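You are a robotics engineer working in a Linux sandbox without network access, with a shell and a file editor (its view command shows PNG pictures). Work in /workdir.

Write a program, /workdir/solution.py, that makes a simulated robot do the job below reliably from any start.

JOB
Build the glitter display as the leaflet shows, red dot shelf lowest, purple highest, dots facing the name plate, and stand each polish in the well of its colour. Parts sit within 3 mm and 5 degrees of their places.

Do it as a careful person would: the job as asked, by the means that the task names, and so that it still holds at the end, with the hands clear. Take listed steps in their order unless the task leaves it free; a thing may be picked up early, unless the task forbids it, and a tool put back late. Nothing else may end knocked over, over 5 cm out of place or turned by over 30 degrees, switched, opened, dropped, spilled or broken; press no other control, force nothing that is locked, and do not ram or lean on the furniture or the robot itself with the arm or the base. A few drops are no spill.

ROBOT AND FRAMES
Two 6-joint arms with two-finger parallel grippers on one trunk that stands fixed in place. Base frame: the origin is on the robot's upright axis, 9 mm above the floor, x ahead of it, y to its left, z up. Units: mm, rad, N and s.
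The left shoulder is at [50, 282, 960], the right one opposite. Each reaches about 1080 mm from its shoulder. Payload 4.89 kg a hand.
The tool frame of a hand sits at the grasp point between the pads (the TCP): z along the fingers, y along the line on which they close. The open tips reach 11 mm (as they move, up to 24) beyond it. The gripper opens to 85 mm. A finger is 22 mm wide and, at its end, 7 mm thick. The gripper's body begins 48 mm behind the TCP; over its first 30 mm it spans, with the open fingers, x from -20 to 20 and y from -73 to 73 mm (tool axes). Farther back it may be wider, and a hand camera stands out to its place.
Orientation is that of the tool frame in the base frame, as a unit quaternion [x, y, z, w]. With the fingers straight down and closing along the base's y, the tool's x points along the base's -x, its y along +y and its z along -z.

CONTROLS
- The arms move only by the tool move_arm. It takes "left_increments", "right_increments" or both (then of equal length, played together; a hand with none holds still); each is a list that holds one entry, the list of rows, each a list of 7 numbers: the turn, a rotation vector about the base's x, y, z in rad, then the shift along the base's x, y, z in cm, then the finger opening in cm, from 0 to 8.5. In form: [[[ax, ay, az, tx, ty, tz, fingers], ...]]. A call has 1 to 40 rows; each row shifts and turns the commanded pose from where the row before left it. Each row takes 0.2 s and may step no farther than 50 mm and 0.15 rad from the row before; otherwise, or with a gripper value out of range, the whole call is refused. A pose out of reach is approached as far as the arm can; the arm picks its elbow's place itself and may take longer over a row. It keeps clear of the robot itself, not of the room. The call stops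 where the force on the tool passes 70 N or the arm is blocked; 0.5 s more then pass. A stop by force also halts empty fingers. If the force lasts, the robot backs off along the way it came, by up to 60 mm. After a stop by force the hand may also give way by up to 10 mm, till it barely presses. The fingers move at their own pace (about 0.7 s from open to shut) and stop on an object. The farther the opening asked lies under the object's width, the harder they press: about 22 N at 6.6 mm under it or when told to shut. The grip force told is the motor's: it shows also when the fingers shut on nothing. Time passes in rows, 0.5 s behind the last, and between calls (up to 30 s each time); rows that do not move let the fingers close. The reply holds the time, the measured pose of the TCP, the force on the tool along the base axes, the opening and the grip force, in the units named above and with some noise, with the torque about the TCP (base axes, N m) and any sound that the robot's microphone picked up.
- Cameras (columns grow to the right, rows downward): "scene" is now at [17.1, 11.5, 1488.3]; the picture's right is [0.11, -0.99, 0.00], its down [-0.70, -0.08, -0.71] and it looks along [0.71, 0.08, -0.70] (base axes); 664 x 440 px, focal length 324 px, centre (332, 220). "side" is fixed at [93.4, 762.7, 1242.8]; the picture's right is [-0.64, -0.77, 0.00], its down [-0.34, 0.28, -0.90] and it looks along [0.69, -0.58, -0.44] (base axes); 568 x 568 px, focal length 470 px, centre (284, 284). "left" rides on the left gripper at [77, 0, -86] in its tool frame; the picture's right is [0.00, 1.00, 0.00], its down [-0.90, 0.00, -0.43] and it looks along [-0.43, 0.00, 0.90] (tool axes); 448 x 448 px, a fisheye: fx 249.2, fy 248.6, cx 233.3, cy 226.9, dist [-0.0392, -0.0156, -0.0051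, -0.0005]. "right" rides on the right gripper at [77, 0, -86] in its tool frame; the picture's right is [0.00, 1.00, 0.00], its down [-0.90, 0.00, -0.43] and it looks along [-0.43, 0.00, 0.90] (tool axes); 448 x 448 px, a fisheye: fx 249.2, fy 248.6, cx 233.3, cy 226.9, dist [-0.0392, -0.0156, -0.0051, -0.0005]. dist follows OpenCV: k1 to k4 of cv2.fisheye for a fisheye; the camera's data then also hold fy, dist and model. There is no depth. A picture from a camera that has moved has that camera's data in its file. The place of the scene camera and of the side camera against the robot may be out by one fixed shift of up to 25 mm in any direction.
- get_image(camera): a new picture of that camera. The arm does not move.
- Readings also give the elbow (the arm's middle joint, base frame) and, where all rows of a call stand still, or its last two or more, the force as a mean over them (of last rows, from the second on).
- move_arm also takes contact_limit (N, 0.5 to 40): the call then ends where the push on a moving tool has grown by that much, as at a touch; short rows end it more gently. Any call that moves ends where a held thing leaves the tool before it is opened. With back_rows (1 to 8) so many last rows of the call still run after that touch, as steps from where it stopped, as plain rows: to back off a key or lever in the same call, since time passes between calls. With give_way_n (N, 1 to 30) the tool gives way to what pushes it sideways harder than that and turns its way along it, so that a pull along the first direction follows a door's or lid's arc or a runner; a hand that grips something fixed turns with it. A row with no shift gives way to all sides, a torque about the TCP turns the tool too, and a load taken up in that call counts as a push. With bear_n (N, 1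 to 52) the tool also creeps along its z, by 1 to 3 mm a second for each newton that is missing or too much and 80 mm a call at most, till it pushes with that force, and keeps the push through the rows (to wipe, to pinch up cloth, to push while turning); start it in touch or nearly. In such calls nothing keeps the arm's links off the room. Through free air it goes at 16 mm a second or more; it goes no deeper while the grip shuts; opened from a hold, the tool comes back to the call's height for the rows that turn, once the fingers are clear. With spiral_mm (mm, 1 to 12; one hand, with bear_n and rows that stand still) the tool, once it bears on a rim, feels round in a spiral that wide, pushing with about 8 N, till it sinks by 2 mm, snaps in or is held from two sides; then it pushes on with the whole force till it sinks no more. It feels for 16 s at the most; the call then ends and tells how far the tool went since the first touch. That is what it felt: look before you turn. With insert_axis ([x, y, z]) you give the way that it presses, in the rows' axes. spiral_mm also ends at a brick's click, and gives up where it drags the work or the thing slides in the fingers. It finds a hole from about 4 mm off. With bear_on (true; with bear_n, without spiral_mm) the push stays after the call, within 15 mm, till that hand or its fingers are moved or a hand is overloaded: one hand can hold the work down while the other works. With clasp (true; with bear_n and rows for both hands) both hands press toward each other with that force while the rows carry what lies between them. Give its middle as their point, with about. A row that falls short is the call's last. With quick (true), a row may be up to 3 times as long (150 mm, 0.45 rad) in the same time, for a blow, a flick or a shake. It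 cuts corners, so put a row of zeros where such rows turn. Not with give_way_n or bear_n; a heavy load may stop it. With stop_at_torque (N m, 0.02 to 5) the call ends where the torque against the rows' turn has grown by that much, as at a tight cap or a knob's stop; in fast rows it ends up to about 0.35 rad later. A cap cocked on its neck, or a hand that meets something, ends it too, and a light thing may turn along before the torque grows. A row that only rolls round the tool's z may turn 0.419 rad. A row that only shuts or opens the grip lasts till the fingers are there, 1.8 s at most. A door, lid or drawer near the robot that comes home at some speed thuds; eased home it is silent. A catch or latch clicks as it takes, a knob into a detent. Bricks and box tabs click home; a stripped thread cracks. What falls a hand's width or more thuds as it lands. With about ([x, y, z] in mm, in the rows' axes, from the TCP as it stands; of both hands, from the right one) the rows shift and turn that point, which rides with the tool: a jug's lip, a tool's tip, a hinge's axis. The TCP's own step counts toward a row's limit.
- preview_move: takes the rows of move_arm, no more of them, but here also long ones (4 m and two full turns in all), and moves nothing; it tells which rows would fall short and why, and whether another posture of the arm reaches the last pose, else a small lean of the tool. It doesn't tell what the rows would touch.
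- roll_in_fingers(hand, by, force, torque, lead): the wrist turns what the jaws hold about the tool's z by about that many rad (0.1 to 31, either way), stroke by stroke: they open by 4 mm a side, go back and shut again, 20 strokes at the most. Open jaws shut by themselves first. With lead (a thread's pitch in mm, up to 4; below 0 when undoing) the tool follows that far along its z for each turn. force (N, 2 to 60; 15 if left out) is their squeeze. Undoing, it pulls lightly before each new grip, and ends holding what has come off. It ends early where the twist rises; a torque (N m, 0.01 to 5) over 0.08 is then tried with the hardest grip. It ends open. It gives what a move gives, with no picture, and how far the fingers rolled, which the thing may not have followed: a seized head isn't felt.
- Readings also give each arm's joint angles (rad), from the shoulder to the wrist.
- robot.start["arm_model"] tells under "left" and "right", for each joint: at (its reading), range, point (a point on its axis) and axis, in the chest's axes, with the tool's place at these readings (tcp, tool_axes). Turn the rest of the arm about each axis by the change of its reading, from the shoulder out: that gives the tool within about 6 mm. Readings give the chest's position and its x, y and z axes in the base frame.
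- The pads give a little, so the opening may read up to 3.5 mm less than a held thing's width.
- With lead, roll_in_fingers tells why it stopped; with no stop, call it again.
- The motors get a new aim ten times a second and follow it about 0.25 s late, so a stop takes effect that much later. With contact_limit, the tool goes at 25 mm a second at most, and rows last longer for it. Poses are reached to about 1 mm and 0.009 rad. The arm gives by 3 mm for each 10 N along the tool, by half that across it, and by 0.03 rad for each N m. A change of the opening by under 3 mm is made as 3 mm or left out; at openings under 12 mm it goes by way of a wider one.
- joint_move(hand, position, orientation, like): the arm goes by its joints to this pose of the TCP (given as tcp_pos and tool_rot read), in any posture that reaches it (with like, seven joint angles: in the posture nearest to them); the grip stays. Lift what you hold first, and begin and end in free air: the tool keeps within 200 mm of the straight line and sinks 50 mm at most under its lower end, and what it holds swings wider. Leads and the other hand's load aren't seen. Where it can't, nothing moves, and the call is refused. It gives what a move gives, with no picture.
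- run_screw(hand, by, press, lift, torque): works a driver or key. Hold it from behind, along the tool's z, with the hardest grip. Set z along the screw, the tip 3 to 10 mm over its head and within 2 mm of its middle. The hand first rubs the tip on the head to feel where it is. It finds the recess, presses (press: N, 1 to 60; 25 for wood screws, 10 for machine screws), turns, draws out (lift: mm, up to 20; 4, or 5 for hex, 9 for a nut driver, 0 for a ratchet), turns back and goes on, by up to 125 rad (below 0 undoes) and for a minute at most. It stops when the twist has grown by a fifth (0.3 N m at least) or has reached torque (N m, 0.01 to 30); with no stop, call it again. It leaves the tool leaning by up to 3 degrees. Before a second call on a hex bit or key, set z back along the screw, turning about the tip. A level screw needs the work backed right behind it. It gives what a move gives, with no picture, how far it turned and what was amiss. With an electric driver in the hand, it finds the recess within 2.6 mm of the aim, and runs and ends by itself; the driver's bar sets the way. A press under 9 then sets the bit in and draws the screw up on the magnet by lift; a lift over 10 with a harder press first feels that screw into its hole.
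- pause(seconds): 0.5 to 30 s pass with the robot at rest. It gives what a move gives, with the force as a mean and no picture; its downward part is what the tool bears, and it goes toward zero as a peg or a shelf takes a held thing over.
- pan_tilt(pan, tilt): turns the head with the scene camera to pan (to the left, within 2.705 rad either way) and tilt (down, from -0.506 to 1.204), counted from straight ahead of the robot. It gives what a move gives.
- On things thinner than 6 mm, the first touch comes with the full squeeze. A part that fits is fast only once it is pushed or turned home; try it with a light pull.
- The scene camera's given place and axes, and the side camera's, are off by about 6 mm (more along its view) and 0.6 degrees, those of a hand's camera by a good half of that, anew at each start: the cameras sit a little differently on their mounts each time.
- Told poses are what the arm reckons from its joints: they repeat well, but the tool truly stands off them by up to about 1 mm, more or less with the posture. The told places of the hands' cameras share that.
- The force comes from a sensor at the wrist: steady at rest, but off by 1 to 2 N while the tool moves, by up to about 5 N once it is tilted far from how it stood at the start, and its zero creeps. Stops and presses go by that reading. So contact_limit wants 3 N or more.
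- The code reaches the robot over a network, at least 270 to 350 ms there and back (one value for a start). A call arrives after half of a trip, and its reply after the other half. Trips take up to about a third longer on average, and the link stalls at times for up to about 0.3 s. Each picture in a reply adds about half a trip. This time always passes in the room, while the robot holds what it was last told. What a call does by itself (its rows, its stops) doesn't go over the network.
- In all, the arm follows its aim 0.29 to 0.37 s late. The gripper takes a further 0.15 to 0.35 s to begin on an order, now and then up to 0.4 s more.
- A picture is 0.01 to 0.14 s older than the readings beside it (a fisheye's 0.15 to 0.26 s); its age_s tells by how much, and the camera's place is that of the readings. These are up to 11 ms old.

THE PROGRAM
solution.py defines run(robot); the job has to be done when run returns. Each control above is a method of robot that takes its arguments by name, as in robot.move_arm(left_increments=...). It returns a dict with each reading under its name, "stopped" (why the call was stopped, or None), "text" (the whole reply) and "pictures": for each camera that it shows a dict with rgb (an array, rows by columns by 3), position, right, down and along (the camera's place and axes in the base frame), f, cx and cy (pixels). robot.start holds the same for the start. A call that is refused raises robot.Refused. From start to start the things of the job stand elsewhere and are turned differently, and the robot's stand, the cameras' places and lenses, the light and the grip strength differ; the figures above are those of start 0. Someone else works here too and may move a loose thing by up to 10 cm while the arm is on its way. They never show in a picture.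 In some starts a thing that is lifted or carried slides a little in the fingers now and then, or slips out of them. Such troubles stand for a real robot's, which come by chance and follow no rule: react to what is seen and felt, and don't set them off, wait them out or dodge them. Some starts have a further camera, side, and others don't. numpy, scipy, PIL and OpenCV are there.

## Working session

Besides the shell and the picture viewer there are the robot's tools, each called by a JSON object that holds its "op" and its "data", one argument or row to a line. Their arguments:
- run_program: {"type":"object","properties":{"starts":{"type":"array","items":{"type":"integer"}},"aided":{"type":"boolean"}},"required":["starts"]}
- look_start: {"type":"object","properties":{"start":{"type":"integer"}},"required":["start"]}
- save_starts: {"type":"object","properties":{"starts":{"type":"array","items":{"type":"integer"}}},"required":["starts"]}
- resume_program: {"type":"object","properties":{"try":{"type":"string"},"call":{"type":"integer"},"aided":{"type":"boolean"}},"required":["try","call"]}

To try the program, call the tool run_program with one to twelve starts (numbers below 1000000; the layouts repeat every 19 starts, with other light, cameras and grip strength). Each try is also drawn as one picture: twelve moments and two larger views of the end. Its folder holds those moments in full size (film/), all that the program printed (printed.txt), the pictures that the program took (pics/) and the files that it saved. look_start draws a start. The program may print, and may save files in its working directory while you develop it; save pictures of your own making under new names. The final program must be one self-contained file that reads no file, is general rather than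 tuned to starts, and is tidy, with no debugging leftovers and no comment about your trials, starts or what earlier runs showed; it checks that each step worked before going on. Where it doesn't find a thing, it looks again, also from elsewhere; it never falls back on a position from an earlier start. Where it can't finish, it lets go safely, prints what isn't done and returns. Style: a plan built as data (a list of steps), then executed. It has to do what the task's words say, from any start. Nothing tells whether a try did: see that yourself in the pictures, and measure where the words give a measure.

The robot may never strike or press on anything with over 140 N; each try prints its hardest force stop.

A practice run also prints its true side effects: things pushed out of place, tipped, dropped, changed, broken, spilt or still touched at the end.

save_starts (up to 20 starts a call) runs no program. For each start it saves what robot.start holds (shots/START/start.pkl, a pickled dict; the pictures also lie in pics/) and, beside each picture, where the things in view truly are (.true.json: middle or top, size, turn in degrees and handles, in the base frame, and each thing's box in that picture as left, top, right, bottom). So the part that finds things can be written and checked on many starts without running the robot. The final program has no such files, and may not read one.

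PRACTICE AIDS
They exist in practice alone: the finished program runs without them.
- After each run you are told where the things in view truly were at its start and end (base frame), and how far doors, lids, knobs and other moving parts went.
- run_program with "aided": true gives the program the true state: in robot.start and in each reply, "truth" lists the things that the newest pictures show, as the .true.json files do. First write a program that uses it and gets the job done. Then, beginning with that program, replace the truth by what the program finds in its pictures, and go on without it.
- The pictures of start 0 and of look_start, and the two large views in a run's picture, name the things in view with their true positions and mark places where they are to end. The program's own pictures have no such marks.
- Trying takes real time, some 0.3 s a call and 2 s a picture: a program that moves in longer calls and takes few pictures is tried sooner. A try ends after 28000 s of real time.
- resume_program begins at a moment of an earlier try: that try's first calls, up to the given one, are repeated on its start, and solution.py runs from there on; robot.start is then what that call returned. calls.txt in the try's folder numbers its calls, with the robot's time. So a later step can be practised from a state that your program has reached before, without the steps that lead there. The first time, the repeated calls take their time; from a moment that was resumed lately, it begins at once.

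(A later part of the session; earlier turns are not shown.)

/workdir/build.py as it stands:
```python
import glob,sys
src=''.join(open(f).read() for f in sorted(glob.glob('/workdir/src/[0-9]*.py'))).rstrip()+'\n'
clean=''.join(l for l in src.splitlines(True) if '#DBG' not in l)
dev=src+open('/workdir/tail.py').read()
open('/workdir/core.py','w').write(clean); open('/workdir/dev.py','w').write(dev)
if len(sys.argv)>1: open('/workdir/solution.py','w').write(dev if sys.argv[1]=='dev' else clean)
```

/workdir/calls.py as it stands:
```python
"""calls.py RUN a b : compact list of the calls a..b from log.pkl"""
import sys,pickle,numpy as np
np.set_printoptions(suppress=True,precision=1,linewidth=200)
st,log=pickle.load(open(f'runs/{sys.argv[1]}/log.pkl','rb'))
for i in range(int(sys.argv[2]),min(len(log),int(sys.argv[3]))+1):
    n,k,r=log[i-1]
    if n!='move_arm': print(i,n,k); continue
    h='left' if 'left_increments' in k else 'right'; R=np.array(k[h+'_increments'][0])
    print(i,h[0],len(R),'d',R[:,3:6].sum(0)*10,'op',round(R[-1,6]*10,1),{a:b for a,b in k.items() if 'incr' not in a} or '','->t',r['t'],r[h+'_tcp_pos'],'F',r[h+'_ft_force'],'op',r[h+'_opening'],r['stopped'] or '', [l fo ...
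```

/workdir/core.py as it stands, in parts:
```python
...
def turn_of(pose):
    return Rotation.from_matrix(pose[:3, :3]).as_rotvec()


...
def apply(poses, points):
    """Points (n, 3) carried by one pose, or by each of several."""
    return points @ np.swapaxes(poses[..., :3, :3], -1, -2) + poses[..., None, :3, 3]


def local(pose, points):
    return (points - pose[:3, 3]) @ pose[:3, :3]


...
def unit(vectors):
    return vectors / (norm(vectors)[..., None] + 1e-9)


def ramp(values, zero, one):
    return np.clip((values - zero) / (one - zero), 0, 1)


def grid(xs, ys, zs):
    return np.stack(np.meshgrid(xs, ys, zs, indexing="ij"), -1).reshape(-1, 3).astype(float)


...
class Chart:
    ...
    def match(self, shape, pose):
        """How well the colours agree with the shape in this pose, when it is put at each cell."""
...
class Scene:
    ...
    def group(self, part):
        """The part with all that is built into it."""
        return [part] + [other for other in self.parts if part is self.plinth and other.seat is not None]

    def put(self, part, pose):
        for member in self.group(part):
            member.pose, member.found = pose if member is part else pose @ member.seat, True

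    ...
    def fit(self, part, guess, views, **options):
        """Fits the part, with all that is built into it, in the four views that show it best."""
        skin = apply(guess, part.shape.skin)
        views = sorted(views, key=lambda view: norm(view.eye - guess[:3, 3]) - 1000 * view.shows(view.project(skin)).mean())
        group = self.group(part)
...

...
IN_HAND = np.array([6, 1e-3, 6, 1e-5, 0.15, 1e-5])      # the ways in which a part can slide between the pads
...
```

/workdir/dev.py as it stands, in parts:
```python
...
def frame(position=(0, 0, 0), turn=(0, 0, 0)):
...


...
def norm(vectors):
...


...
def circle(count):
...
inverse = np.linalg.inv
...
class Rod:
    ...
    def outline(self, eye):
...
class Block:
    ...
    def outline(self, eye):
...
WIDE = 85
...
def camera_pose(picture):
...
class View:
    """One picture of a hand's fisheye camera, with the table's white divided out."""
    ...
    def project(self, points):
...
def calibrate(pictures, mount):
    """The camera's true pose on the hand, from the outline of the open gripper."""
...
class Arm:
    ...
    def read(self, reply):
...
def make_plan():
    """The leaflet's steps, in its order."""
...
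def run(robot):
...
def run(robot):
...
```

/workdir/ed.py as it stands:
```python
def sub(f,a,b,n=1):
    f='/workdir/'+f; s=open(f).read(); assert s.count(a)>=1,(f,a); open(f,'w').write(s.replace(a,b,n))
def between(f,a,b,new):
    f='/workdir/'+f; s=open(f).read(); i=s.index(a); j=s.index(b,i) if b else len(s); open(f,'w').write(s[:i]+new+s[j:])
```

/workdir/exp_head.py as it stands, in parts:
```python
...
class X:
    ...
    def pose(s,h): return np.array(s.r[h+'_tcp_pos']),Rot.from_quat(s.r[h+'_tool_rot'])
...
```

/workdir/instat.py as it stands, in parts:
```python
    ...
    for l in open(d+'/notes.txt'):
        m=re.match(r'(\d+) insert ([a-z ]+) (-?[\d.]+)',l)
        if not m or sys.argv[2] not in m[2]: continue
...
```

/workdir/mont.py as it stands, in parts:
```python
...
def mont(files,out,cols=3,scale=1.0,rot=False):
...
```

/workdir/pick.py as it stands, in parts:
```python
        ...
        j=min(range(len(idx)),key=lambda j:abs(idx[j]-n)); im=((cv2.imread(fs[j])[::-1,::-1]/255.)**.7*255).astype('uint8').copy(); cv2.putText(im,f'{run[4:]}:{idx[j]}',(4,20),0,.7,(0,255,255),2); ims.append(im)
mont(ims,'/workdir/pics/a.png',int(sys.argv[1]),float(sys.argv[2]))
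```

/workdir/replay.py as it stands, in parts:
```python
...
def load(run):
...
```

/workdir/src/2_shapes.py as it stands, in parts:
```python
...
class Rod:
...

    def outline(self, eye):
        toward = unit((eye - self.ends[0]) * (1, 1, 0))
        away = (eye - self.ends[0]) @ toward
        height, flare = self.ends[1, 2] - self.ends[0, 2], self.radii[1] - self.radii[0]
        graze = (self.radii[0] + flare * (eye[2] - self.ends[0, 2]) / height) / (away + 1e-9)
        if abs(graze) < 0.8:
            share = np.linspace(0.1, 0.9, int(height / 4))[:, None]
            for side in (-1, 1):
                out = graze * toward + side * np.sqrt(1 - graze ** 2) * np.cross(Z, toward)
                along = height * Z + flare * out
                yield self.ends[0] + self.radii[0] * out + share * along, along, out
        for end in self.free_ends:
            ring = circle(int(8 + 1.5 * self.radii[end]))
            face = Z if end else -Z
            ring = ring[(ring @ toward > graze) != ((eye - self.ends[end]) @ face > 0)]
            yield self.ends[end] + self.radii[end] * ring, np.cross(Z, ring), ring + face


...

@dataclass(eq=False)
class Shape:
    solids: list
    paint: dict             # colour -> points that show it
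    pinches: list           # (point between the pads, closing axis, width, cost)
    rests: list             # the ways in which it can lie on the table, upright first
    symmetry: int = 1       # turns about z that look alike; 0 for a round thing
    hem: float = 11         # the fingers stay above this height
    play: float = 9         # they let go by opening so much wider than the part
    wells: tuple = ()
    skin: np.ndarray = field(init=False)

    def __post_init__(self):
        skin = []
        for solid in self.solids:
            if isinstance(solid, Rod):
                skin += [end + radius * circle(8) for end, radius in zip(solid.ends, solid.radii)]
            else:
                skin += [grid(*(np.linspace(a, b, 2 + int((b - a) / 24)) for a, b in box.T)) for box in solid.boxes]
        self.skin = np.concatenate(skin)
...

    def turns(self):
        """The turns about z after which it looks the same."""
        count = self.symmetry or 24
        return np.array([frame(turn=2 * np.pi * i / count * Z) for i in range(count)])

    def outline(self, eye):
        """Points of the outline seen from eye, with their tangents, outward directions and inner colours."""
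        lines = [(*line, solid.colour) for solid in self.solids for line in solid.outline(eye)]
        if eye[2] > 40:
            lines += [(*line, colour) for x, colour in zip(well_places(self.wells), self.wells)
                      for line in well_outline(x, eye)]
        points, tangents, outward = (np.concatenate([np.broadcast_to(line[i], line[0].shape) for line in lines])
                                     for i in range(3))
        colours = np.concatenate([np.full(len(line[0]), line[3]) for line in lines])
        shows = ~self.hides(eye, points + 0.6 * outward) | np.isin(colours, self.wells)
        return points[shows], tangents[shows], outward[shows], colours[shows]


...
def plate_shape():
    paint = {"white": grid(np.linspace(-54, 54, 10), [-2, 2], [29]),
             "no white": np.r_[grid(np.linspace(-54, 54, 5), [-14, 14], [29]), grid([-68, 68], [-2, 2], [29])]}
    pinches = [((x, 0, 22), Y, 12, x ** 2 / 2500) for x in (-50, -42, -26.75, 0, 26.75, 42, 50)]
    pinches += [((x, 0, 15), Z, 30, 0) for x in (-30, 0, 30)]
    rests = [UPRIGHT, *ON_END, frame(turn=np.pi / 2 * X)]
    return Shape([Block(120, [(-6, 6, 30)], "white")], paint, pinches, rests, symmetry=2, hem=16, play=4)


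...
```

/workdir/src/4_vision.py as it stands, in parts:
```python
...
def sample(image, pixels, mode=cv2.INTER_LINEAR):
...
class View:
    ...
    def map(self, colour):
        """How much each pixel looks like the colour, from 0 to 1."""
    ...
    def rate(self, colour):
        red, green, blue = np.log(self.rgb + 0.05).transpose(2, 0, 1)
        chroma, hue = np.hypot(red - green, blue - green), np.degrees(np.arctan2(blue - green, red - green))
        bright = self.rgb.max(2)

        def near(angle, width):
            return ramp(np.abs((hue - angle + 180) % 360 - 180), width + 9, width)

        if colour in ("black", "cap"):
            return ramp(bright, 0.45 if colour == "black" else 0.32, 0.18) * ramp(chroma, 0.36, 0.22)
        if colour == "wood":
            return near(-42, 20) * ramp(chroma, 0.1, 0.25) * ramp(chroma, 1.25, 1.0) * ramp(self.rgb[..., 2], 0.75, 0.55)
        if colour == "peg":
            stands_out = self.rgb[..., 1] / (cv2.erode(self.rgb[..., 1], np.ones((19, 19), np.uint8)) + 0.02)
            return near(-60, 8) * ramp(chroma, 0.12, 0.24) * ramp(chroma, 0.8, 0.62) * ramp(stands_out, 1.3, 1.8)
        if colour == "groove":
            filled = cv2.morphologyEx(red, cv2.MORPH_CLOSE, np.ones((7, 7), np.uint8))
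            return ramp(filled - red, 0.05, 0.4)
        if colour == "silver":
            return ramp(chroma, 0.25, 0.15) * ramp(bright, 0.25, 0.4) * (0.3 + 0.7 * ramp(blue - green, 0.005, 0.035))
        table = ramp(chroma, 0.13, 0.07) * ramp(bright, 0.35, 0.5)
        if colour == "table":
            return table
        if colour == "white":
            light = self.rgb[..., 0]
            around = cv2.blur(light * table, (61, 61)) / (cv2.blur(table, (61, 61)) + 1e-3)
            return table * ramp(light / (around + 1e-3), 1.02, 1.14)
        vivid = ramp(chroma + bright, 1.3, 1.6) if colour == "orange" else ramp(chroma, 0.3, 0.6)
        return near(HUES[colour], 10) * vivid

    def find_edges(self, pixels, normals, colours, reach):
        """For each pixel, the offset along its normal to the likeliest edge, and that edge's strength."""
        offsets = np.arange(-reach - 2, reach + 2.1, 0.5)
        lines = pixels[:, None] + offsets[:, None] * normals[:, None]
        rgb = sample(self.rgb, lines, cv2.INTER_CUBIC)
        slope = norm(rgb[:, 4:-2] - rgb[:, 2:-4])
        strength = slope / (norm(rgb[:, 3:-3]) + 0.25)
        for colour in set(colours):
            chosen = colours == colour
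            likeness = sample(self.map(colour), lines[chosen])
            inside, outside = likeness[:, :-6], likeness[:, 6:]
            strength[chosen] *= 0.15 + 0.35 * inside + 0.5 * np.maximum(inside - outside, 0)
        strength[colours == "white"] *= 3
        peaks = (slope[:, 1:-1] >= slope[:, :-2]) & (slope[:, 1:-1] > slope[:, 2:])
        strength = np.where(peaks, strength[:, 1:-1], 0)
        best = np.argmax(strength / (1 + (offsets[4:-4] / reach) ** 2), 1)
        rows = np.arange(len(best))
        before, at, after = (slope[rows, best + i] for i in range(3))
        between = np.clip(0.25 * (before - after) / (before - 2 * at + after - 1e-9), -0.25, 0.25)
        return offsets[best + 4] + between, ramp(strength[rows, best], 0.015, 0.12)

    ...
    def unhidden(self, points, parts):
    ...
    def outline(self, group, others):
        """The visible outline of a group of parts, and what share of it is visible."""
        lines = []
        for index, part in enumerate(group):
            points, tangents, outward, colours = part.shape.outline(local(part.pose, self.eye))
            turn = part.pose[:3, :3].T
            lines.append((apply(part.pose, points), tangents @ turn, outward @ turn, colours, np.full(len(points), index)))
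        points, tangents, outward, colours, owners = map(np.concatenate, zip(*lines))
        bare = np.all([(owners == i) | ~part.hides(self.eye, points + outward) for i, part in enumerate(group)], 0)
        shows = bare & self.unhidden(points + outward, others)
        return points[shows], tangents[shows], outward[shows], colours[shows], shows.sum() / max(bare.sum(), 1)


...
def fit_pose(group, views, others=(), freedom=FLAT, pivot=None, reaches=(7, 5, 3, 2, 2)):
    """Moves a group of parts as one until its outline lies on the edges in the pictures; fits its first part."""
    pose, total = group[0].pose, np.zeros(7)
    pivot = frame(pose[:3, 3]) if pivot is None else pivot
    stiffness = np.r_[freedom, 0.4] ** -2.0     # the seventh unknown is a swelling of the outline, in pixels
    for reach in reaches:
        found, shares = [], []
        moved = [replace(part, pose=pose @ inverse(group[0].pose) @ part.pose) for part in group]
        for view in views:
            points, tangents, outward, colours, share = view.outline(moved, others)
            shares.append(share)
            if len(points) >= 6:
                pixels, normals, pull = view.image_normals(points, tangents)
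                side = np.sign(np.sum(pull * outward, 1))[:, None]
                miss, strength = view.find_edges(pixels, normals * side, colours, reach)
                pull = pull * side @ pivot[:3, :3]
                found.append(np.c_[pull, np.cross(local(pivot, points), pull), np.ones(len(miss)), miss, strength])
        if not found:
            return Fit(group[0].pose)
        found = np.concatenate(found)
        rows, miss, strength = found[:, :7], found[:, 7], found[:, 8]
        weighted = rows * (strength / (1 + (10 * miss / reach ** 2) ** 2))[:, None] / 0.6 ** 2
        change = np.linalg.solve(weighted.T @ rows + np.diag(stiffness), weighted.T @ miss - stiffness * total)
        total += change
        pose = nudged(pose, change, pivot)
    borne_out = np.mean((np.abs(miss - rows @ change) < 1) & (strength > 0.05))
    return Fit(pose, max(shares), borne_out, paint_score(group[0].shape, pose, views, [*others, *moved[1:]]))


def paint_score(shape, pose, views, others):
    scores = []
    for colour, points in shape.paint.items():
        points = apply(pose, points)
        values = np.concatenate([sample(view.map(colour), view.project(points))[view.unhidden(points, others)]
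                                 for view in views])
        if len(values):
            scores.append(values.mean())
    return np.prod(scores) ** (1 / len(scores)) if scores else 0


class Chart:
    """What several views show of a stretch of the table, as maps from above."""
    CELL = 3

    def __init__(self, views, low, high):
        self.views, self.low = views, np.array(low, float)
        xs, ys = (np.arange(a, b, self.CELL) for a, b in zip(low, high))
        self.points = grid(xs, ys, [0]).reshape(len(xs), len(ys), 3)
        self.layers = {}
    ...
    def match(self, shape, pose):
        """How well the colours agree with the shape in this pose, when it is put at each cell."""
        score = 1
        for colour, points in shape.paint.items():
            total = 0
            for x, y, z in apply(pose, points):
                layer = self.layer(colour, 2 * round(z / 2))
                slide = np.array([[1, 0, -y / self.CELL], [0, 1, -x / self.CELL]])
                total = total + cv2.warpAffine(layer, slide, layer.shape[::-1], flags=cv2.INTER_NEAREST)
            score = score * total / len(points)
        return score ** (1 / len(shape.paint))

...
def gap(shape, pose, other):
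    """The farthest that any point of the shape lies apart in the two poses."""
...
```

```bash
cd /workdir; cat runs/009*/notes.txt | grep "^EXP" | grep -v "could not" | awk '{k=$2" "$3" "$4; a[k]=a[k] sprintf(" %s>%s(p%s,r%s)",$5,$6,$10,$12)} END{for(k in a) print k":"a[k]}' | sort | cut -c1-330; cat runs/009*/notes.txt | grep "^EXP" | sed 's/.*turn [0-9.]* //; s/[0-9.]\+/#/g' | sort | uniq -c | sort -rn | cut -c1-300| head; for s in 1 8 10 13 17; do echo "== $s"; grep -v -E "^([0-9]+ (cmp|grip|hand|insert|seated|MOVE)|EXP [a-z]+ [A-D]) " runs/009_start$s/notes.txt | grep -v -E "^ |^$" | cut -c1-170 | head -10; done; grep -E "MOVE|insert|hand" runs/009_start1/notes.txt | head -22 | cut -c1-140
```

```text
cheek A 1.3: 7.8>7.6(p0.5,r0.5) 7.4>-0.4(p0.3,r0.8) 6.8>2.6(p0.2,r0.2) 6.9>-0.5(p0.5,r0.5) 7.1>3.1(p0.1,r0.5) 1.2>1.2(p0.2,r0.0) -0.2>-0.2(p0.2,r0.0) 4.4>-0.8(p0.5,r1.1) 8.6>7.0(p0.7,r1.1) -0.1>-0.1(p0.2,r0.0)
cheek A 2.6: 8.3>8.0(p0.4,r0.5) 6.5>6.3(p0.9,r0.5) 7.7>-0.4(p0.3,r0.1) 7.8>7.6(p0.3,r0.4) 7.7>4.5(p0.4,r0.8) 8.1>7.9(p0.6,r0.3) 7.9>7.7(p0.3,r0.6)
cheek B 1.3: 2.1>-4.8(p1.0,r1.6) -1.4>-1.4(p0.3,r0.0) 6.9>-4.4(p0.3,r0.8) -0.6>-0.6(p0.5,r0.0) 6.4>-0.4(p0.2,r0.8) 6.3>-2.2(p8.8,r3.6) 0.2>0.2(p0.4,r0.0) 7.2>-0.4(p0.6,r0.2) 8.2>-1.2(p1.2,r1.6) 7.2>-0.1(p0.5,r0.6)
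cheek B 2.6: 8.7>0.4(p0.7,r0.2) 7.4>1.7(p0.4,r0.7) 7.7>-0.6(p0.3,r0.5) 6.7>-1.6(p0.3,r0.8) 7.5>-0.3(p0.2,r0.5) 7.9>-0.4(p1.5,r0.5)
cheek C 1.3: 0.5>0.5(p0.4,r0.0) 6.6>6.6(p0.2,r0.0) -0.4>-0.4(p0.1,r0.0) 3.1>3.1(p0.4,r0.0) 2.8>2.8(p0.3,r0.0) 0.2>0.2(p0.4,r0.0) 2.4>2.4(p0.8,r0.0) -0.1>-0.1(p0.2,r0.0) -0.2>-0.2(p0.3,r0.0)
cheek C 2.6: 7.5>7.5(p0.9,r0.0) 7.4>7.4(p0.4,r0.0) 5.0>5.0(p0.8,r0.0) 1.7>1.7(p0.4,r0.0) 7.7>7.7(p0.3,r0.0) 2.4>2.4(p0.4,r0.0)
cheek D 1.3: 6.6>-0.6(p0.3,r0.3) 6.0>-0.8(p0.9,r0.3) 0.3>0.3(p0.0,r0.0) 7.6>-0.9(p0.9,r0.3) 8.0>2.2(p1.7,r0.7) 8.2>-0.3(p0.8,r0.6) 6.0>-1.1(p3.4,r0.4) 7.4>-0.2(p1.9,r0.3) 0.1>0.1(p0.3,r0.0)
cheek D 2.6: 7.5>-0.4(p1.0,r0.0) 7.1>-1.1(p1.4,r0.5) 8.1>7.4(p0.9,r0.4) 6.2>-0.2(p0.4,r0.3) 7.2>3.4(p0.6,r0.5) 7.8>-0.6(p2.1,r0.2)
plate A 1.3: -0.0>-0.0(p1.5,r0.0) 8.7>1.0(p0.8,r0.5) 6.5>-0.4(p0.4,r0.4) 7.0>-0.3(p0.4,r0.7)
plate A 2.6: 7.1>-0.4(p0.4,r0.8) 6.4>-0.1(p0.7,r0.3) 7.7>7.6(p0.3,r0.7)
plate B 1.3: 6.4>-0.4(p0.5,r0.7) 7.7>-0.7(p0.3,r0.8) 6.5>0.2(p0.5,r1.1) 6.2>-0.2(p0.2,r1.4)
plate B 2.6: 8.5>-0.8(p0.4,r2.3) 7.5>-0.5(p0.3,r0.9) 7.1>0.1(p0.3,r0.7)
plate C 1.3: 7.1>7.1(p0.3,r0.0) -0.2>-0.2(p0.4,r0.0) 0.5>0.5(p0.4,r0.0) -0.0>-0.0(p0.4,r0.0)
plate C 2.6: 7.5>7.5(p0.2,r0.0) 6.0>6.0(p0.7,r0.0) 0.2>0.2(p0.4,r0.0)
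plate D 1.3: 7.6>2.6(p0.2,r0.7) 7.5>-0.1(p0.4,r0.3) 8.1>0.1(p0.6,r0.3)
plate D 2.6: 0.0>0.0(p0.1,r0.0) 7.7>-0.2(p0.3,r0.4) 7.5>-0.0(p0.2,r0.8)
polish A 4: 7.6>-1.1(p1.2,r0.9) 8.6>-0.6(p0.9,r0.5) 9.2>9.1(p0.5,r0.5)
polish B 4: 9.3>0.4(p0.5,r0.9) 9.8>0.2(p0.6,r1.4)
polish C 4: 0.1>0.1(p0.8,r0.0) 10.1>10.1(p0.4,r0.0)
polish D 4: 8.1>0.4(p1.0,r0.2) -0.3>-0.3(p0.5,r0.0)
shelf A 1.3: -0.1>-0.1(p0.2,r0.0) 10.6>-0.4(p0.2,r0.9) 9.9>-0.2(p0.5,r0.8)
shelf A 2.6: 13.4>13.3(p0.7,r0.3) 11.5>7.9(p0.7,r0.2) 12.6>0.4(p0.6,r0.3)
shelf B 1.3: -0.0>-0.0(p0.6,r0.0) 0.3>0.3(p0.5,r0.0) 9.9>-1.3(p10.1,r1.4)
shelf B 2.6: 11.9>-0.0(p0.6,r0.5) 12.5>-0.6(p0.6,r0.4) 12.5>0.3(p0.5,r0.5)
shelf C 1.3: 0.1>0.1(p0.5,r0.0) -0.5>-0.5(p0.3,r0.0) 12.6>12.6(p1.7,r0.0)
shelf C 2.6: 13.0>13.0(p0.1,r0.0) 12.5>12.5(p0.2,r0.0) 13.5>13.5(p0.3,r0.0)
shelf D 1.3: 12.3>0.3(p1.1,r0.3) -0.1>-0.1(p0.8,r0.0) 10.9>-0.0(p0.6,r0.3)
shelf D 2.6: 11.2>-0.0(p0.4,r0.3) 12.6>-0.4(p0.6,r0.1) 12.8>2.3(p0.4,r0.4)
     97 []
     15 EXP could not seat
      5 ['the left tool went since the first touch: [#, #, -#]']
      4 ['the right tool went since the first touch: [-#, -#, -#]']
      3 ['the right tool went since the first touch: [-#, #, -#]']
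      3 ['the right tool went since the first touch: [#, -#, -#]']
      3 ['the left tool went since the first touch: [-#, -#, -#]']
      3 ['the left tool went since the first touch: [-#, #, -#]']
      1 ['the right tool went since the first touch: [#, -#, #]']
      1 ['the right tool went since the first touch: [#, #, -#]']
== 1
EXP could not seat
EXP could not seat
EXP could not seat
left cheek: it would not go into its seat
Traceback (most recent call last):
SystemError
== 8
EXP could not seat
EXP could not seat
377 LOST name plate seen 0.71 e 0.39 p 0.93 d[-3.3 0.6 -0.2][0.0 0.0 -4.5] T[-4.7 -1.5 -0.7] y-4.5
gold dot shelf: something has been moved
385 refound name plate True
gold polish: the plinth is not where it was
547 ident gold polish seen 0.32 e 0.64 p 0.00 d[0.0 0.0 0.0][0.0 0.0 -0.0] T[24.2 41.6 -69.5]
547 ident gold polish seen 0.76 e 0.87 p 0.83 d[0.0 0.0 69.6][1.4 1.9 0.0] T[-1.7 0.8 0.0]
547 refound plinth True
gold polish: the gold polish is not where it was
== 10
EXP could not seat
EXP could not seat
EXP could not seat
Not done: []
== 13
left cheek: it slipped out of the fingers
40 refound left cheek True
EXP could not seat
EXP could not seat
EXP could not seat
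EXP could not seat
teal polish: the plinth is not where it was
521 LOST name plate seen 0.91 e 0.74 p 0.86 d[-0.7 -8.0 -0.1][0.0 0.0 0.0] T[-1.7 -7.5 1.4] y-0.0
521 ident plinth seen 1.00 e 0.16 p 0.76 d[0.0 0.0 0.0][-0.0 -0.0 1.4] T[36.2 -34.2 1.5] y89.4
521 ident teal polish seen 1.00 e 0.21 p 0.34 d[0.0 0.0 0.0][0.0 -0.0 0.0] T[69.2 -56.3 -96.5]
== 17
22 ident silver polish seen 1.00 e 0.24 p 0.00 d[0.0 0.0 0.0][0.0 0.0 -0.0] T[261.4 1026.3 -1.0]
48 ident silver polish seen 1.00 e 0.66 p 0.76 d[0.0 0.0 0.0][-0.0 0.0 -0.0] T[-0.8 -0.3 -1.0]
EXP could not seat
EXP could not seat
EXP could not seat
left cheek: it would not go into its seat
Traceback (most recent call last):
SystemError
22 MOVE left cheek right lean 6 roll 0.2>-0.5 at [0.0 10.0 36.0] cost 4.7 final False goal [680.0 160.0 750.3]
28 hand left cheek seen 0.56 e 0.96 p 0.96 d[0.9 -0.0 0.3][0.0 -1.2 -0.0] T[0.2 0.4 0.5] y0.1
30 hand left cheek seen 0.56 e 0.90 p 0.97 d[0.1 -0.0 -0.1][0.0 -0.1 -0.0] T[0.5 0.4 0.6] y-0.4
34 MOVE left cheek left lean 6 roll 2.0>-0.3 at [0.0 10.0 36.0] cost 0.4 final True goal [875.5 30.3 764.3]
41 hand left cheek seen 0.79 e 0.72 p 0.62 d[-1.6 0.0 2.0][0.0 0.3 0.0] T[-0.1 -1.3 -0.9] y-0.0
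43 hand left cheek seen 0.77 e 0.53 p 0.35 d[-0.4 -0.0 -0.7][-0.0 2.0 -0.0] T[1.9 0.4 1.3] y-0.1 tilt2
47 insert left cheek 6.9 [0.0 0.0] True F[[0.5, -0.5, 0.0]]
49 insert left cheek 6.7 [1.8 0.0] True F[[-0.6, -0.5, 0.6]]
51 insert left cheek 7.3 [0.9 1.6] True F[[0.5, -2.5, -1.6]]
53 insert left cheek 6.8 [-0.9 1.6] True F[[0.2, -0.5, -0.3]]
55 insert left cheek 6.5 [-1.8 0.0] True F[[-0.7, 0.5, 0.3]]
57 insert left cheek 11.3 [-0.9 -1.6] True F[[0.3, 2.1, -0.5]]
59 insert left cheek 6.6 [0.9 -1.6] True F[[0.7, 0.5, -0.2]]
62 hand left cheek seen 0.79 e 0.51 p 0.62 d[0.2 -0.0 2.1][0.0 -0.5 -0.0] T[1.5 0.0 -1.2] y0.2 tilt3
66 insert left cheek 3.3 [0.0 0.0] True F[[0.2, 0.1, 0.1]]
68 insert left cheek 3.2 [1.8 0.0] True F[[0.1, -0.4, 1.0]]
70 insert left cheek 9.3 [0.9 1.6] True F[[0.7, -0.5, -0.9]]
72 insert left cheek 7.2 [-0.9 1.6] True F[[-0.8, -0.4, 0.4]]
74 insert left cheek 4.7 [-1.8 0.0] True F[[-0.3, 0.0, -0.9]]
76 insert left cheek 6.3 [-0.9 -1.6] True F[[0.1, 1.0, -0.5]]
78 insert left cheek 2.6 [0.9 -1.6] True F[[0.3, 0.3, -0.4]]
81 hand left cheek seen 0.79 e 0.38 p 0.60 d[0.1 -0.0 -2.9][-0.0 -0.4 -0.0] T[1.4 -0.1 2.4] y-0.3 tilt3
```

```bash
cd /workdir
cat > data.py <<'E'
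"""Views with truth from a recorded run."""
import glob,pickle,os,cv2,numpy as np
from dev import *
class Run:
    def __init__(s,name):
        s.d=d=f'/workdir/runs/{name}/'; s.name=name; s.start,s.log=pickle.load(open(d+'log.pkl','rb'))
        s.idx=[i+1 for i,c in enumerate(s.log) if c[0]=='get_image']
        s.files=dict(zip(s.idx,sorted((f for f in glob.glob(d+'pics/*.png') if '/000_' not in f),key=lambda g:int(g.split('/')[-1].split('_')[0]))))
        s.told={h:inverse(frame(s.start[h+'_tcp_pos'],Rotation.from_quat(s.start[h+'_tool_rot']).as_rotvec()))@camera_pose(s.start['pictures'][h]) for h in('left','right')}
        f=f'/tmp/mount_{name}.pkl'
        if not os.path.exists(f): pickle.dump({h:calibrate([s.pic(i) for i in [i for i in s.idx if s.hand(i)==h][:5]],s.told[h]) for h in s.told},open(f,'wb'))
        s.mount=pickle.load(open(f,'rb')); s.notes=open(d+'notes.txt').read().split('\n')
        if s.start.get('truth'): s.table=s.start['truth'][0]['foot_top_z'][0]
    def hand(s,i): return s.log[i-1][1]['camera']
    def pic(s,i): return dict(s.log[i-1][2]['pictures'][s.hand(i)],rgb=cv2.imread(s.files[i])[...,::-1].copy())
    def view(s,i):
        h=s.hand(i); p=s.pic(i); op=[c[2][h+'_opening'] for c in s.log[:i] if c[0]=='move_arm'][-1]
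        return View(p,camera_pose(p)@inverse(s.told[h]),s.mount[h],min(op,WIDE))
    def truth(s,i): return s.log[i-1][2]['truth'] if i else s.start['truth']
    def true_pose(s,part,i=0,near=None):
        key={'polish':part.name.split()[0]+' glitter','cheek':'cheek'}.get(part.kind,part.name); tt=[t for t in s.truth(i) if key in t['name']]
        if not tt: return None
        t=tt[-1] if part.name=='right cheek' else tt[0]
        return frame(t['centre'],np.radians(t['yaw'])*Z)@frame(turn=np.radians(t['tilt'])*X)@frame(-Z*{'polish':27,'cheek':45.6,'shelf':8,'plate':15,'plinth':11}[part.kind])
def crop(view,centre,size=60,scale=4,parts=(),others=(),gain=1):
    c=view.project(np.array(centre,float)); M=np.array([[-scale,0,scale*(c[0]+size)],[0,-scale,scale*(c[1]+size)]])
    im=cv2.warpAffine(np.clip((view.rgb[...,::-1]*200-160)*gain+160,0,255).astype('uint8'),M,(2*size*scale,)*2,flags=cv2.INTER_CUBIC)
    if parts:
        for p in view.project(view.outline(parts,others)[0]): cv2.circle(im,(M@[*p,1]).round().astype(int),1,(0,255,0),-1)
    return im
RUNS=[os.path.basename(d) for d in sorted(glob.glob('/workdir/runs/00[89]_*'))]
E
python3 - <<'E'
from data import *
from mont import mont
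ims=[]; plate=make_plan()[-1].part
for name,rng in (('008_start4',(310,318)),('008_start7',(1,22)),('008_start15',(1,22)),('008_start12',(1,22))):
    r=Run(name); vs=[]
    for i in r.idx:
        if rng[0]<=i<=rng[1]:
            P=r.true_pose(plate,i if rng[0]>1 else 0); v=r.view(i); vs.append((norm(v.eye-P[:3,3]),v,P))
    for _,v,P in sorted(vs,key=lambda e:e[0])[:4]: ims.append(crop(v,P[:3,3],60,3,[replace(plate,pose=P)] if len(ims)%2 else (),gain=1.5))
mont(ims,'pics/a.png',4,1)
E
```

```text
(no output)
```

View /workdir/pics/a.png

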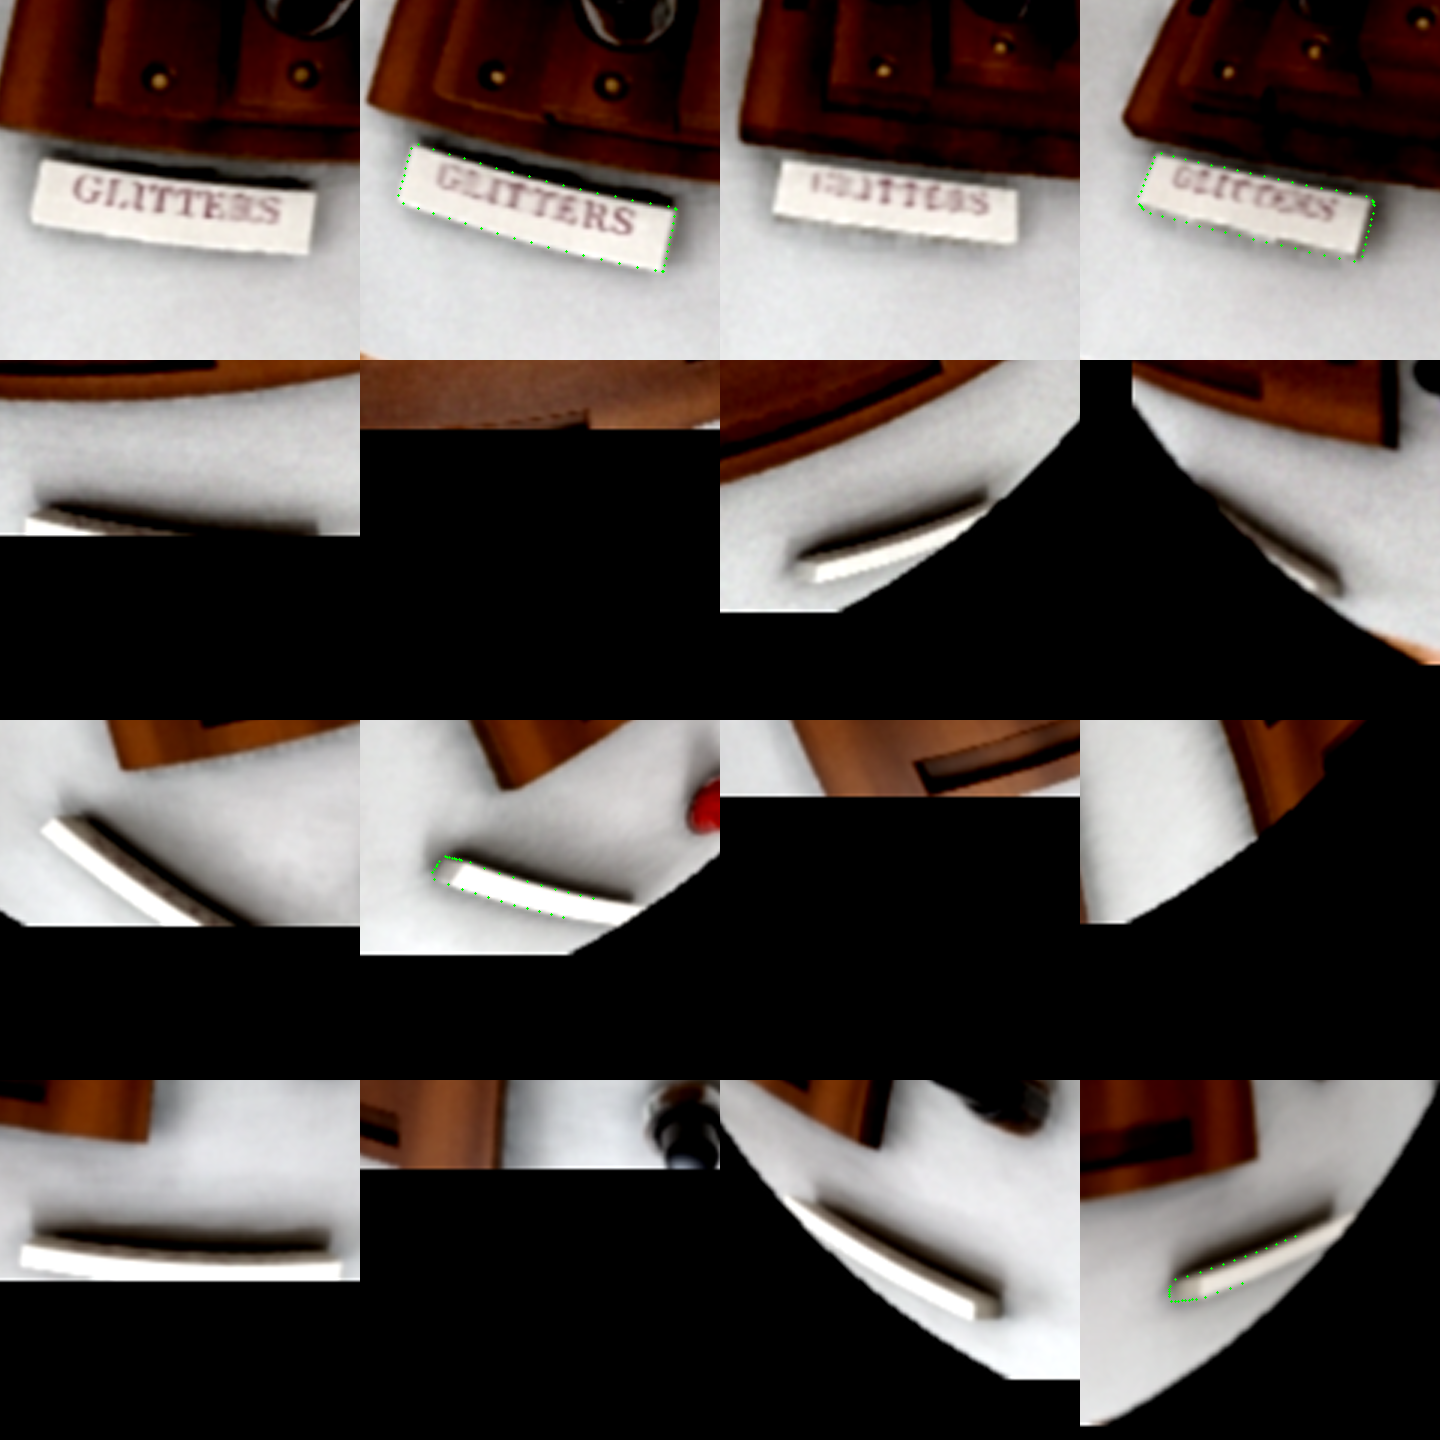

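```bash
cd /workdir && cat > scorestat.py <<'E'
import sys,glob,re,numpy as np
from collections import defaultdict
S=defaultdict(list)
for d in sorted(glob.glob(f'runs/{sys.argv[1]}*')):
    for l in open(d+'/notes.txt'):
        m=re.match(r'(\d+) (cmp|seated|hand) ([a-z ]+) seen ([\d.]+) e ([\d.]+) p ([\d.]+)',l)
        if m:
            k=m[3] if m[3] in('black polish','silver polish') else m[3].split()[-1]
            S[m[2],k].append((float(m[5])*float(m[6]),f"{d[5:8]}_{d[14:]}:{m[1]}(s{m[4]} e{m[5]} p{m[6]})"))
for k,v in sorted(S.items()):
    v.sort(); print(*k,len(v),np.percentile([a for a,_ in v],[5,25,50]).round(2),*[b for _,b in v[:6 if k[1]=='plinth' else 2]])
E
python3 scorestat.py 00[89]; python3 pick.py 4 0.9 008_start0:154 008_start5:266 009_start8:539 009_start13:513
```

```text
cmp black polish 24 [0.38 0.44 0.47] 008_5:217(s1.00 e0.49 p0.76) 008_6:182(s1.00 e0.46 p0.82)
cmp cheek 40 [0.68 0.9  0.95] 009_10:24(s0.98 e0.79 p0.85) 008_16:24(s1.00 e0.92 p0.74)
cmp plate 19 [0.42 0.82 0.91] 008_15:438(s1.00 e0.28 p0.94) 008_15:450(s1.00 e0.50 p0.87)
cmp plinth 610 [0.51 0.65 0.74] 008_5:262(s0.76 e0.70 p0.00) 009_13:551(s0.86 e0.81 p0.00) 009_8:534(s0.70 e0.77 p0.00) 008_0:154(s0.56 e0.73 p0.15) 009_13:509(s0.64 e0.79 p0.28) 008_9:170(s0.81 e0.75 p0.43)
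cmp polish 151 [0.36 0.59 0.69] 009_8:561(s1.00 e0.07 p0.00) 008_4:261(s1.00 e0.35 p0.67)
cmp shelf 56 [0.84 0.88 0.89] 008_2:112(s1.00 e0.04 p0.00) 008_16:110(s1.00 e0.82 p1.00)
cmp silver polish 16 [0.41 0.49 0.59] 008_16:243(s1.00 e0.42 p0.70) 008_6:252(s1.00 e0.63 p0.72)
hand black polish 27 [0.31 0.35 0.42] 008_2:184(s0.63 e0.40 p0.73) 008_11:202(s0.75 e0.44 p0.71)
hand cheek 150 [0.45 0.56 0.62] 009_1:43(s0.77 e0.53 p0.35) 009_10:44(s0.83 e0.34 p0.66)
hand plate 69 [0.17 0.3  0.37] 008_15:444(s0.52 e0.09 p0.64) 008_15:456(s0.67 e0.18 p0.48)
hand polish 256 [0.33 0.45 0.59] 008_0:29(s0.52 e0.85 p0.00) 008_0:31(s0.33 e0.71 p0.00)
hand shelf 130 [0.29 0.55 0.66] 008_4:68(s0.81 e0.70 p0.00) 008_4:70(s0.83 e0.39 p0.00)
hand silver polish 30 [0.25 0.35 0.47] 008_11:283(s0.70 e0.28 p0.68) 008_16:249(s0.54 e0.53 p0.45)
seated black polish 13 [0.32 0.53 0.54] 008_4:186(s0.79 e0.42 p0.72) 008_5:228(s0.78 e0.48 p0.68)
seated cheek 30 [0.69 0.77 0.82] 008_0:48(s0.92 e0.72 p0.82) 008_5:86(s0.84 e0.78 p0.85)
seated plate 11 [0.67 0.84 0.92] 008_15:465(s0.84 e0.67 p0.79) 008_7:355(s1.00 e1.00 p0.81)
seated polish 111 [0.41 0.51 0.64] 009_10:540(s0.30 e0.90 p0.00) 008_4:272(s0.79 e0.40 p0.70)
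seated shelf 45 [0.61 0.7  0.76] 008_3:124(s0.62 e0.55 p0.95) 009_13:398(s0.98 e0.66 p0.86)
seated silver polish 14 [0.33 0.38 0.42] 008_12:287(s0.78 e0.51 p0.58) 008_11:288(s0.78 e0.63 p0.55)
```

View /workdir/pics/a.png

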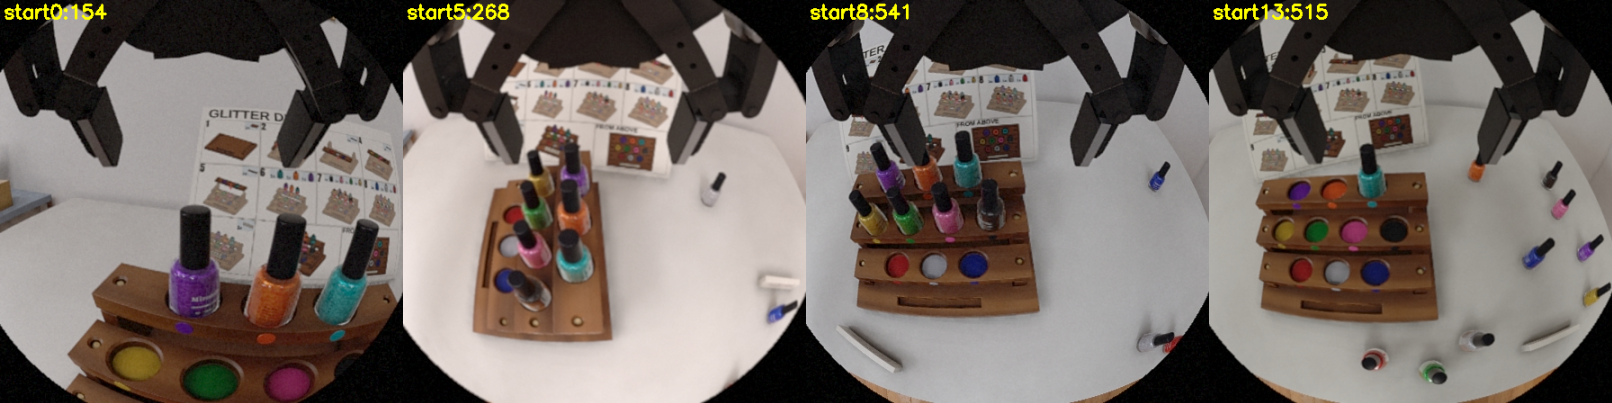

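```bash
cd /workdir && grep -E "^(10[0-9]|11[0-9]|12[0-5]) " runs/008_start2/notes.txt | cut -c1-150; python3 calls.py 008_start2 104 112 | cut -c1-160; python3 pick.py 3 0.9 008_start2:106,112,115
```

```text
103 MOVE purple dot shelf right lean 24 roll 0.1>-1.3 at [15.0 0.0 17.0] cost 4.4 final True goal [898.1 2.3 835.4]
106 cmp purple dot shelf seen 1.00 e 0.97 p 1.00 d[1.7 -2.0 0.3][0.0 -0.0 0.0]
110 MOVE purple dot shelf right lean 24 roll 0.1>-1.3 at [15.0 -0.0 17.0] cost 4.4 final True goal [898.1 2.3 835.4]
112 cmp purple dot shelf seen 1.00 e 0.04 p 0.00 d[-0.0 -3.7 -0.0][-0.0 0.0 2.3]
121 refound purple dot shelf True
121 MOVE purple dot shelf left lean 24 roll -0.4>-1.7 at [-15.0 -0.0 17.0] cost 5.3 final True goal [898.1 2.3 835.4]
123 cmp purple dot shelf seen 1.00 e 0.87 p 0.99 d[0.3 -0.0 0.0][0.0 0.0 -0.1]
104 l 18 d [-270.1  247.4  192.5] op 85.0  ->t 271.5 [479.3, 480.6, 1050.5] F [-0.2, -1.1, -0.1] op 85.3  
105 r 33 d [ 263.2  710.5 -190.1] op 85.0  ->t 279.2 [740.9, 230.7, 861.6] F [-0.1, 0.5, -0.4] op 85.3  
106 get_image {'camera': 'right'}
107 r 1 d [0. 0. 0.] op 60.0  ->t 281.4 [740.8, 230.7, 861.5] F [0.1, 0.5, -0.3] op 60.3  
108 r 11 d [  1.7  -2.  -90. ] op 60.0 {'contact_limit': 6} ->t 286.0 [742.7, 229.4, 781.3] F [0.4, -0.3, 1.7] op 60.3 stopped in row 11 (right hand): the force
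109 r 4 d [ 0.  0. 80.] op 60.0  ->t 287.9 [742.8, 228.9, 861.1] F [0.2, 0.6, -1.0] op 60.3  
110 r 1 d [0. 0. 0.] op 85.0  ->t 289.6 [742.7, 229.0, 861.2] F [0.1, 1.1, -1.1] op 85.3  
111 r 7 d [ 2.3 -1.  -1.3] op 85.0  ->t 292.5 [745.1, 228.1, 859.4] F [0.0, 1.3, -0.5] op 85.3  
112 get_image {'camera': 'right'}
```

View /workdir/pics/a.png

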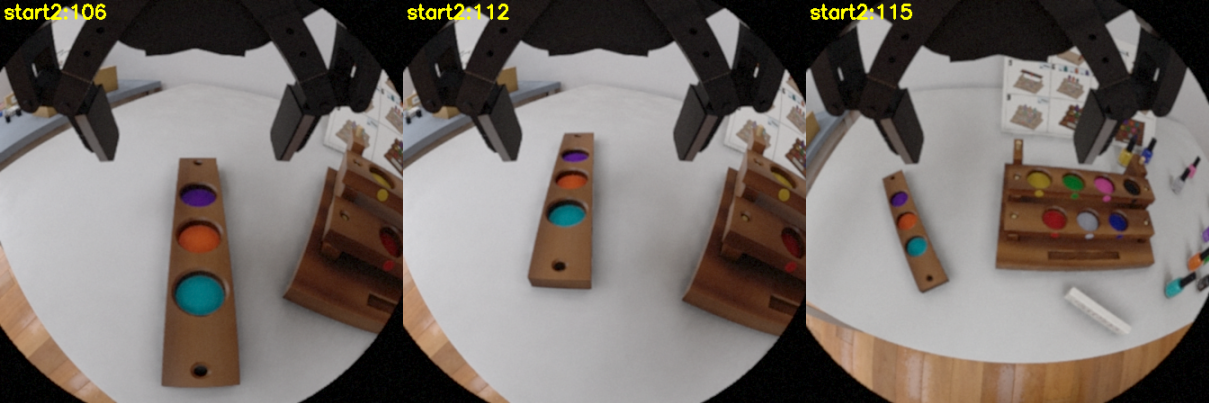

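```bash
cd /workdir && python3 - <<'E'
from ed import *
f='src/2_shapes.py'
sub(f,'''    def outline(self, eye):
        toward''','''    def outline(self, eye, up):
        toward''')
sub(f,"share * along, along, out\n","share * along, along, out, self.colour\n")
sub(f,"np.cross(Z, ring), ring + face\n","np.cross(Z, ring), ring + face, self.colour\n")
between(f,'''    def outline(self, eye):
        for points, along, face, other''','@dataclass(eq=False)\nclass Shape','''    def outline(self, eye, up):
        for points, along, *faces in self.edges:
            lower, upper = sorted(faces, key=lambda face: face @ up)
            facing = [(eye - points[0]) @ face > 0 for face in (lower, upper)]
            # Of a white block, only the face that is lit from above looks white.
            if self.colour == "white" and upper @ up > 0.7 and facing[1]:
                yield points, along, lower + 0.1 * upper, "white"
            elif sum(facing) == 1:
                yield points, along, lower + upper, "no white" if self.colour == "white" else self.colour


''')
sub(f,'''    def outline(self, eye):
        """Points''','''    def outline(self, eye, up):
        """Points''')
sub(f,"lines = [(*line, solid.colour) for solid in self.solids for line in solid.outline(eye)]","lines = [line for solid in self.solids for line in solid.outline(eye, up)]")
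sub(f,"    wells: tuple = ()\n","    wells: tuple = ()\n    face_paint: dict = None     # what it shows instead when its back is turned up\n")
sub(f,"    def turns(self):",'''    def paint_in(self, pose):
        return self.face_paint if self.face_paint and abs(pose[2, 1]) > 0.7 else self.paint

    def turns(self):''')
sub(f,'''    pinches = [((x, 0, 22), Y''','''    face = {"white": grid(np.linspace(-54, 54, 10), [6], [4, 9]), "letters": grid(np.linspace(-40, 40, 9), [6], [20]),
            "no white": np.r_[grid(np.linspace(-54, 54, 5), [6], [-8, 38]), grid([-68, 68], [6], [8, 22])]}
    pinches = [((x, 0, 22), Y''')
sub(f,"symmetry=2, hem=16, play=4)","symmetry=2, hem=16, play=4, face_paint=face)")
f='src/4_vision.py'
sub(f,"part.shape.outline(local(part.pose, self.eye))","part.shape.outline(local(part.pose, self.eye), part.pose[2, :3])")
sub(f,'strength[colours == "white"] *= 3','strength[np.isin(colours, ("white", "no white"))] *= 3')
sub(f,'''        if colour == "silver":''','''        if colour == "letters":
            return cv2.dilate(ramp(red + blue - 2 * green, 0.02, 0.08) * ramp(green, -0.9, -0.6), np.ones((5, 5), np.uint8))
        if colour == "silver":''')
sub(f,"        for colour, points in shape.paint.items():\n            total = 0","        for colour, points in shape.paint_in(pose).items():\n            total = 0")
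sub(f,"return score ** (1 / len(shape.paint))","return score ** (1 / len(shape.paint_in(pose)))")
sub(f,"paint_score(group[0].shape, pose, views, [*others, *moved[1:]]))","paint_score(moved, views, others))")
between(f,"def paint_score","class Chart",'''def paint_score(group, views, others):
    """How well the colours agree; one that shows only in a few points counts for little."""
    scores = []
    for part in group:
        around = [*others, *(member for member in group if member is not part)]
        for colour, points in part.shape.paint_in(part.pose).items():
            points, values = apply(part.pose, points), []
            for view in views:
                behind = points + 300 * unit(points - view.eye)
                shows = view.unhidden(behind, [part, *around]) if colour.startswith("no ") else view.unhidden(points, around)
                values += list(sample(view.map(colour), view.project(points))[shows])
            if values:
                scores.append((np.log(np.mean(values) + 1e-3), min(len(values) / len(points), 1) ** 2))
    return np.exp(np.average([score for score, _ in scores], weights=[weight for _, weight in scores])) if scores else 0


''')
E
python3 build.py; cat > t_views.py <<'E'
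"""Re-fits all recorded close views with the current vision code; scene state from the truth."""
import sys,re
from data import *
from collections import defaultdict
def scene_at(r,i):
    plan=make_plan(); sc=Scene([s.part for s in plan]); sc.table=r.table; T={}
    for j in [0]+[j for j in r.idx if j<=i]:
        ch=[t for t in r.truth(j) if 'cheek' in t['name']]
        for p in sc.parts:
            P=r.true_pose(p,j)
            if P is not None and (p.kind!='cheek' or len(ch)==2): p.pose,p.found=P,True
    done=[m[2] for m in (re.match(r'(\d+) insert ([a-z ]+) ',l) for l in r.notes) if m and int(m[1])<i]
    a,b=plan[0].part,plan[1].part
    if 'left cheek' in done and norm((b.pose-sc.plinth.pose@plan[0].seat)[:3,3])<norm((a.pose-sc.plinth.pose@plan[0].seat)[:3,3]): a.pose,b.pose=b.pose,a.pose
    for s in plan:
        if s.part.name in done and (s.part.pose is None or norm((s.part.pose-sc.plinth.pose@s.seat)[:3,3])<30): s.part.seat=s.seat
    sc.put(sc.plinth,sc.plinth.pose)
    return sc,{s.part.name:s for s in plan}
def cases(tag,word,runs=RUNS):
    for name in runs:
        r=Run(name); seen=set()
        for l in r.notes:
            m=re.match(rf'(\d+) {tag} ([a-z ]+) (seen|\d)',l)
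            if m and word in m[2]:
                i=int(m[1])+(tag=='grip')
                if i in r.idx: sc,steps=scene_at(r,i); yield r,i,sc,steps.get(m[2])
def brief(f,ref):
    d=inverse(ref)@f.pose; return f"s{f.seen:.2f} e{f.edges:.2f} p{f.paint:.2f} {d[:3,3].round(1)}{np.degrees(turn_of(d)).round(1)}"
E
python3 - <<'E'
from t_views import *
for r,i,sc,st in cases('cmp','plate'):
    p=st.part; v=r.view(i); out=[]
    for off in ((0,0,0),(8,0,0),(-8,0,0),(20,0,0),(0,6,0)):
        f=sc.fit(p,p.pose@frame(off),[v]); out.append(brief(f,p.pose) if not any(off) else f'{f.score:.2f}/{gap(p.shape,f.pose,p.pose):.0f}')
    print(r.name,i,*out)
for r,i,sc,st in cases('grip','plate'):
    p=st.part; out=[]
    for j in (i,[j for j in r.idx+[0] if j>i or j==0][0]):
        if not j: continue
        v=r.view(j); sc,s=scene_at(r,j); p=s['name plate'].part
        f=sc.fit(p,p.pose,[v],freedom=IN_HAND,pivot=v.tool@frame(13*Z),reaches=(12,9,7,5,3,2,2)); out.append(brief(f,p.pose))
    print(r.name,i,*out)
E
```

```text
Traceback (most recent call last):
  File "<stdin>", line 3, in <module>
AttributeError: 'NoneType' object has no attribute 'part'
```

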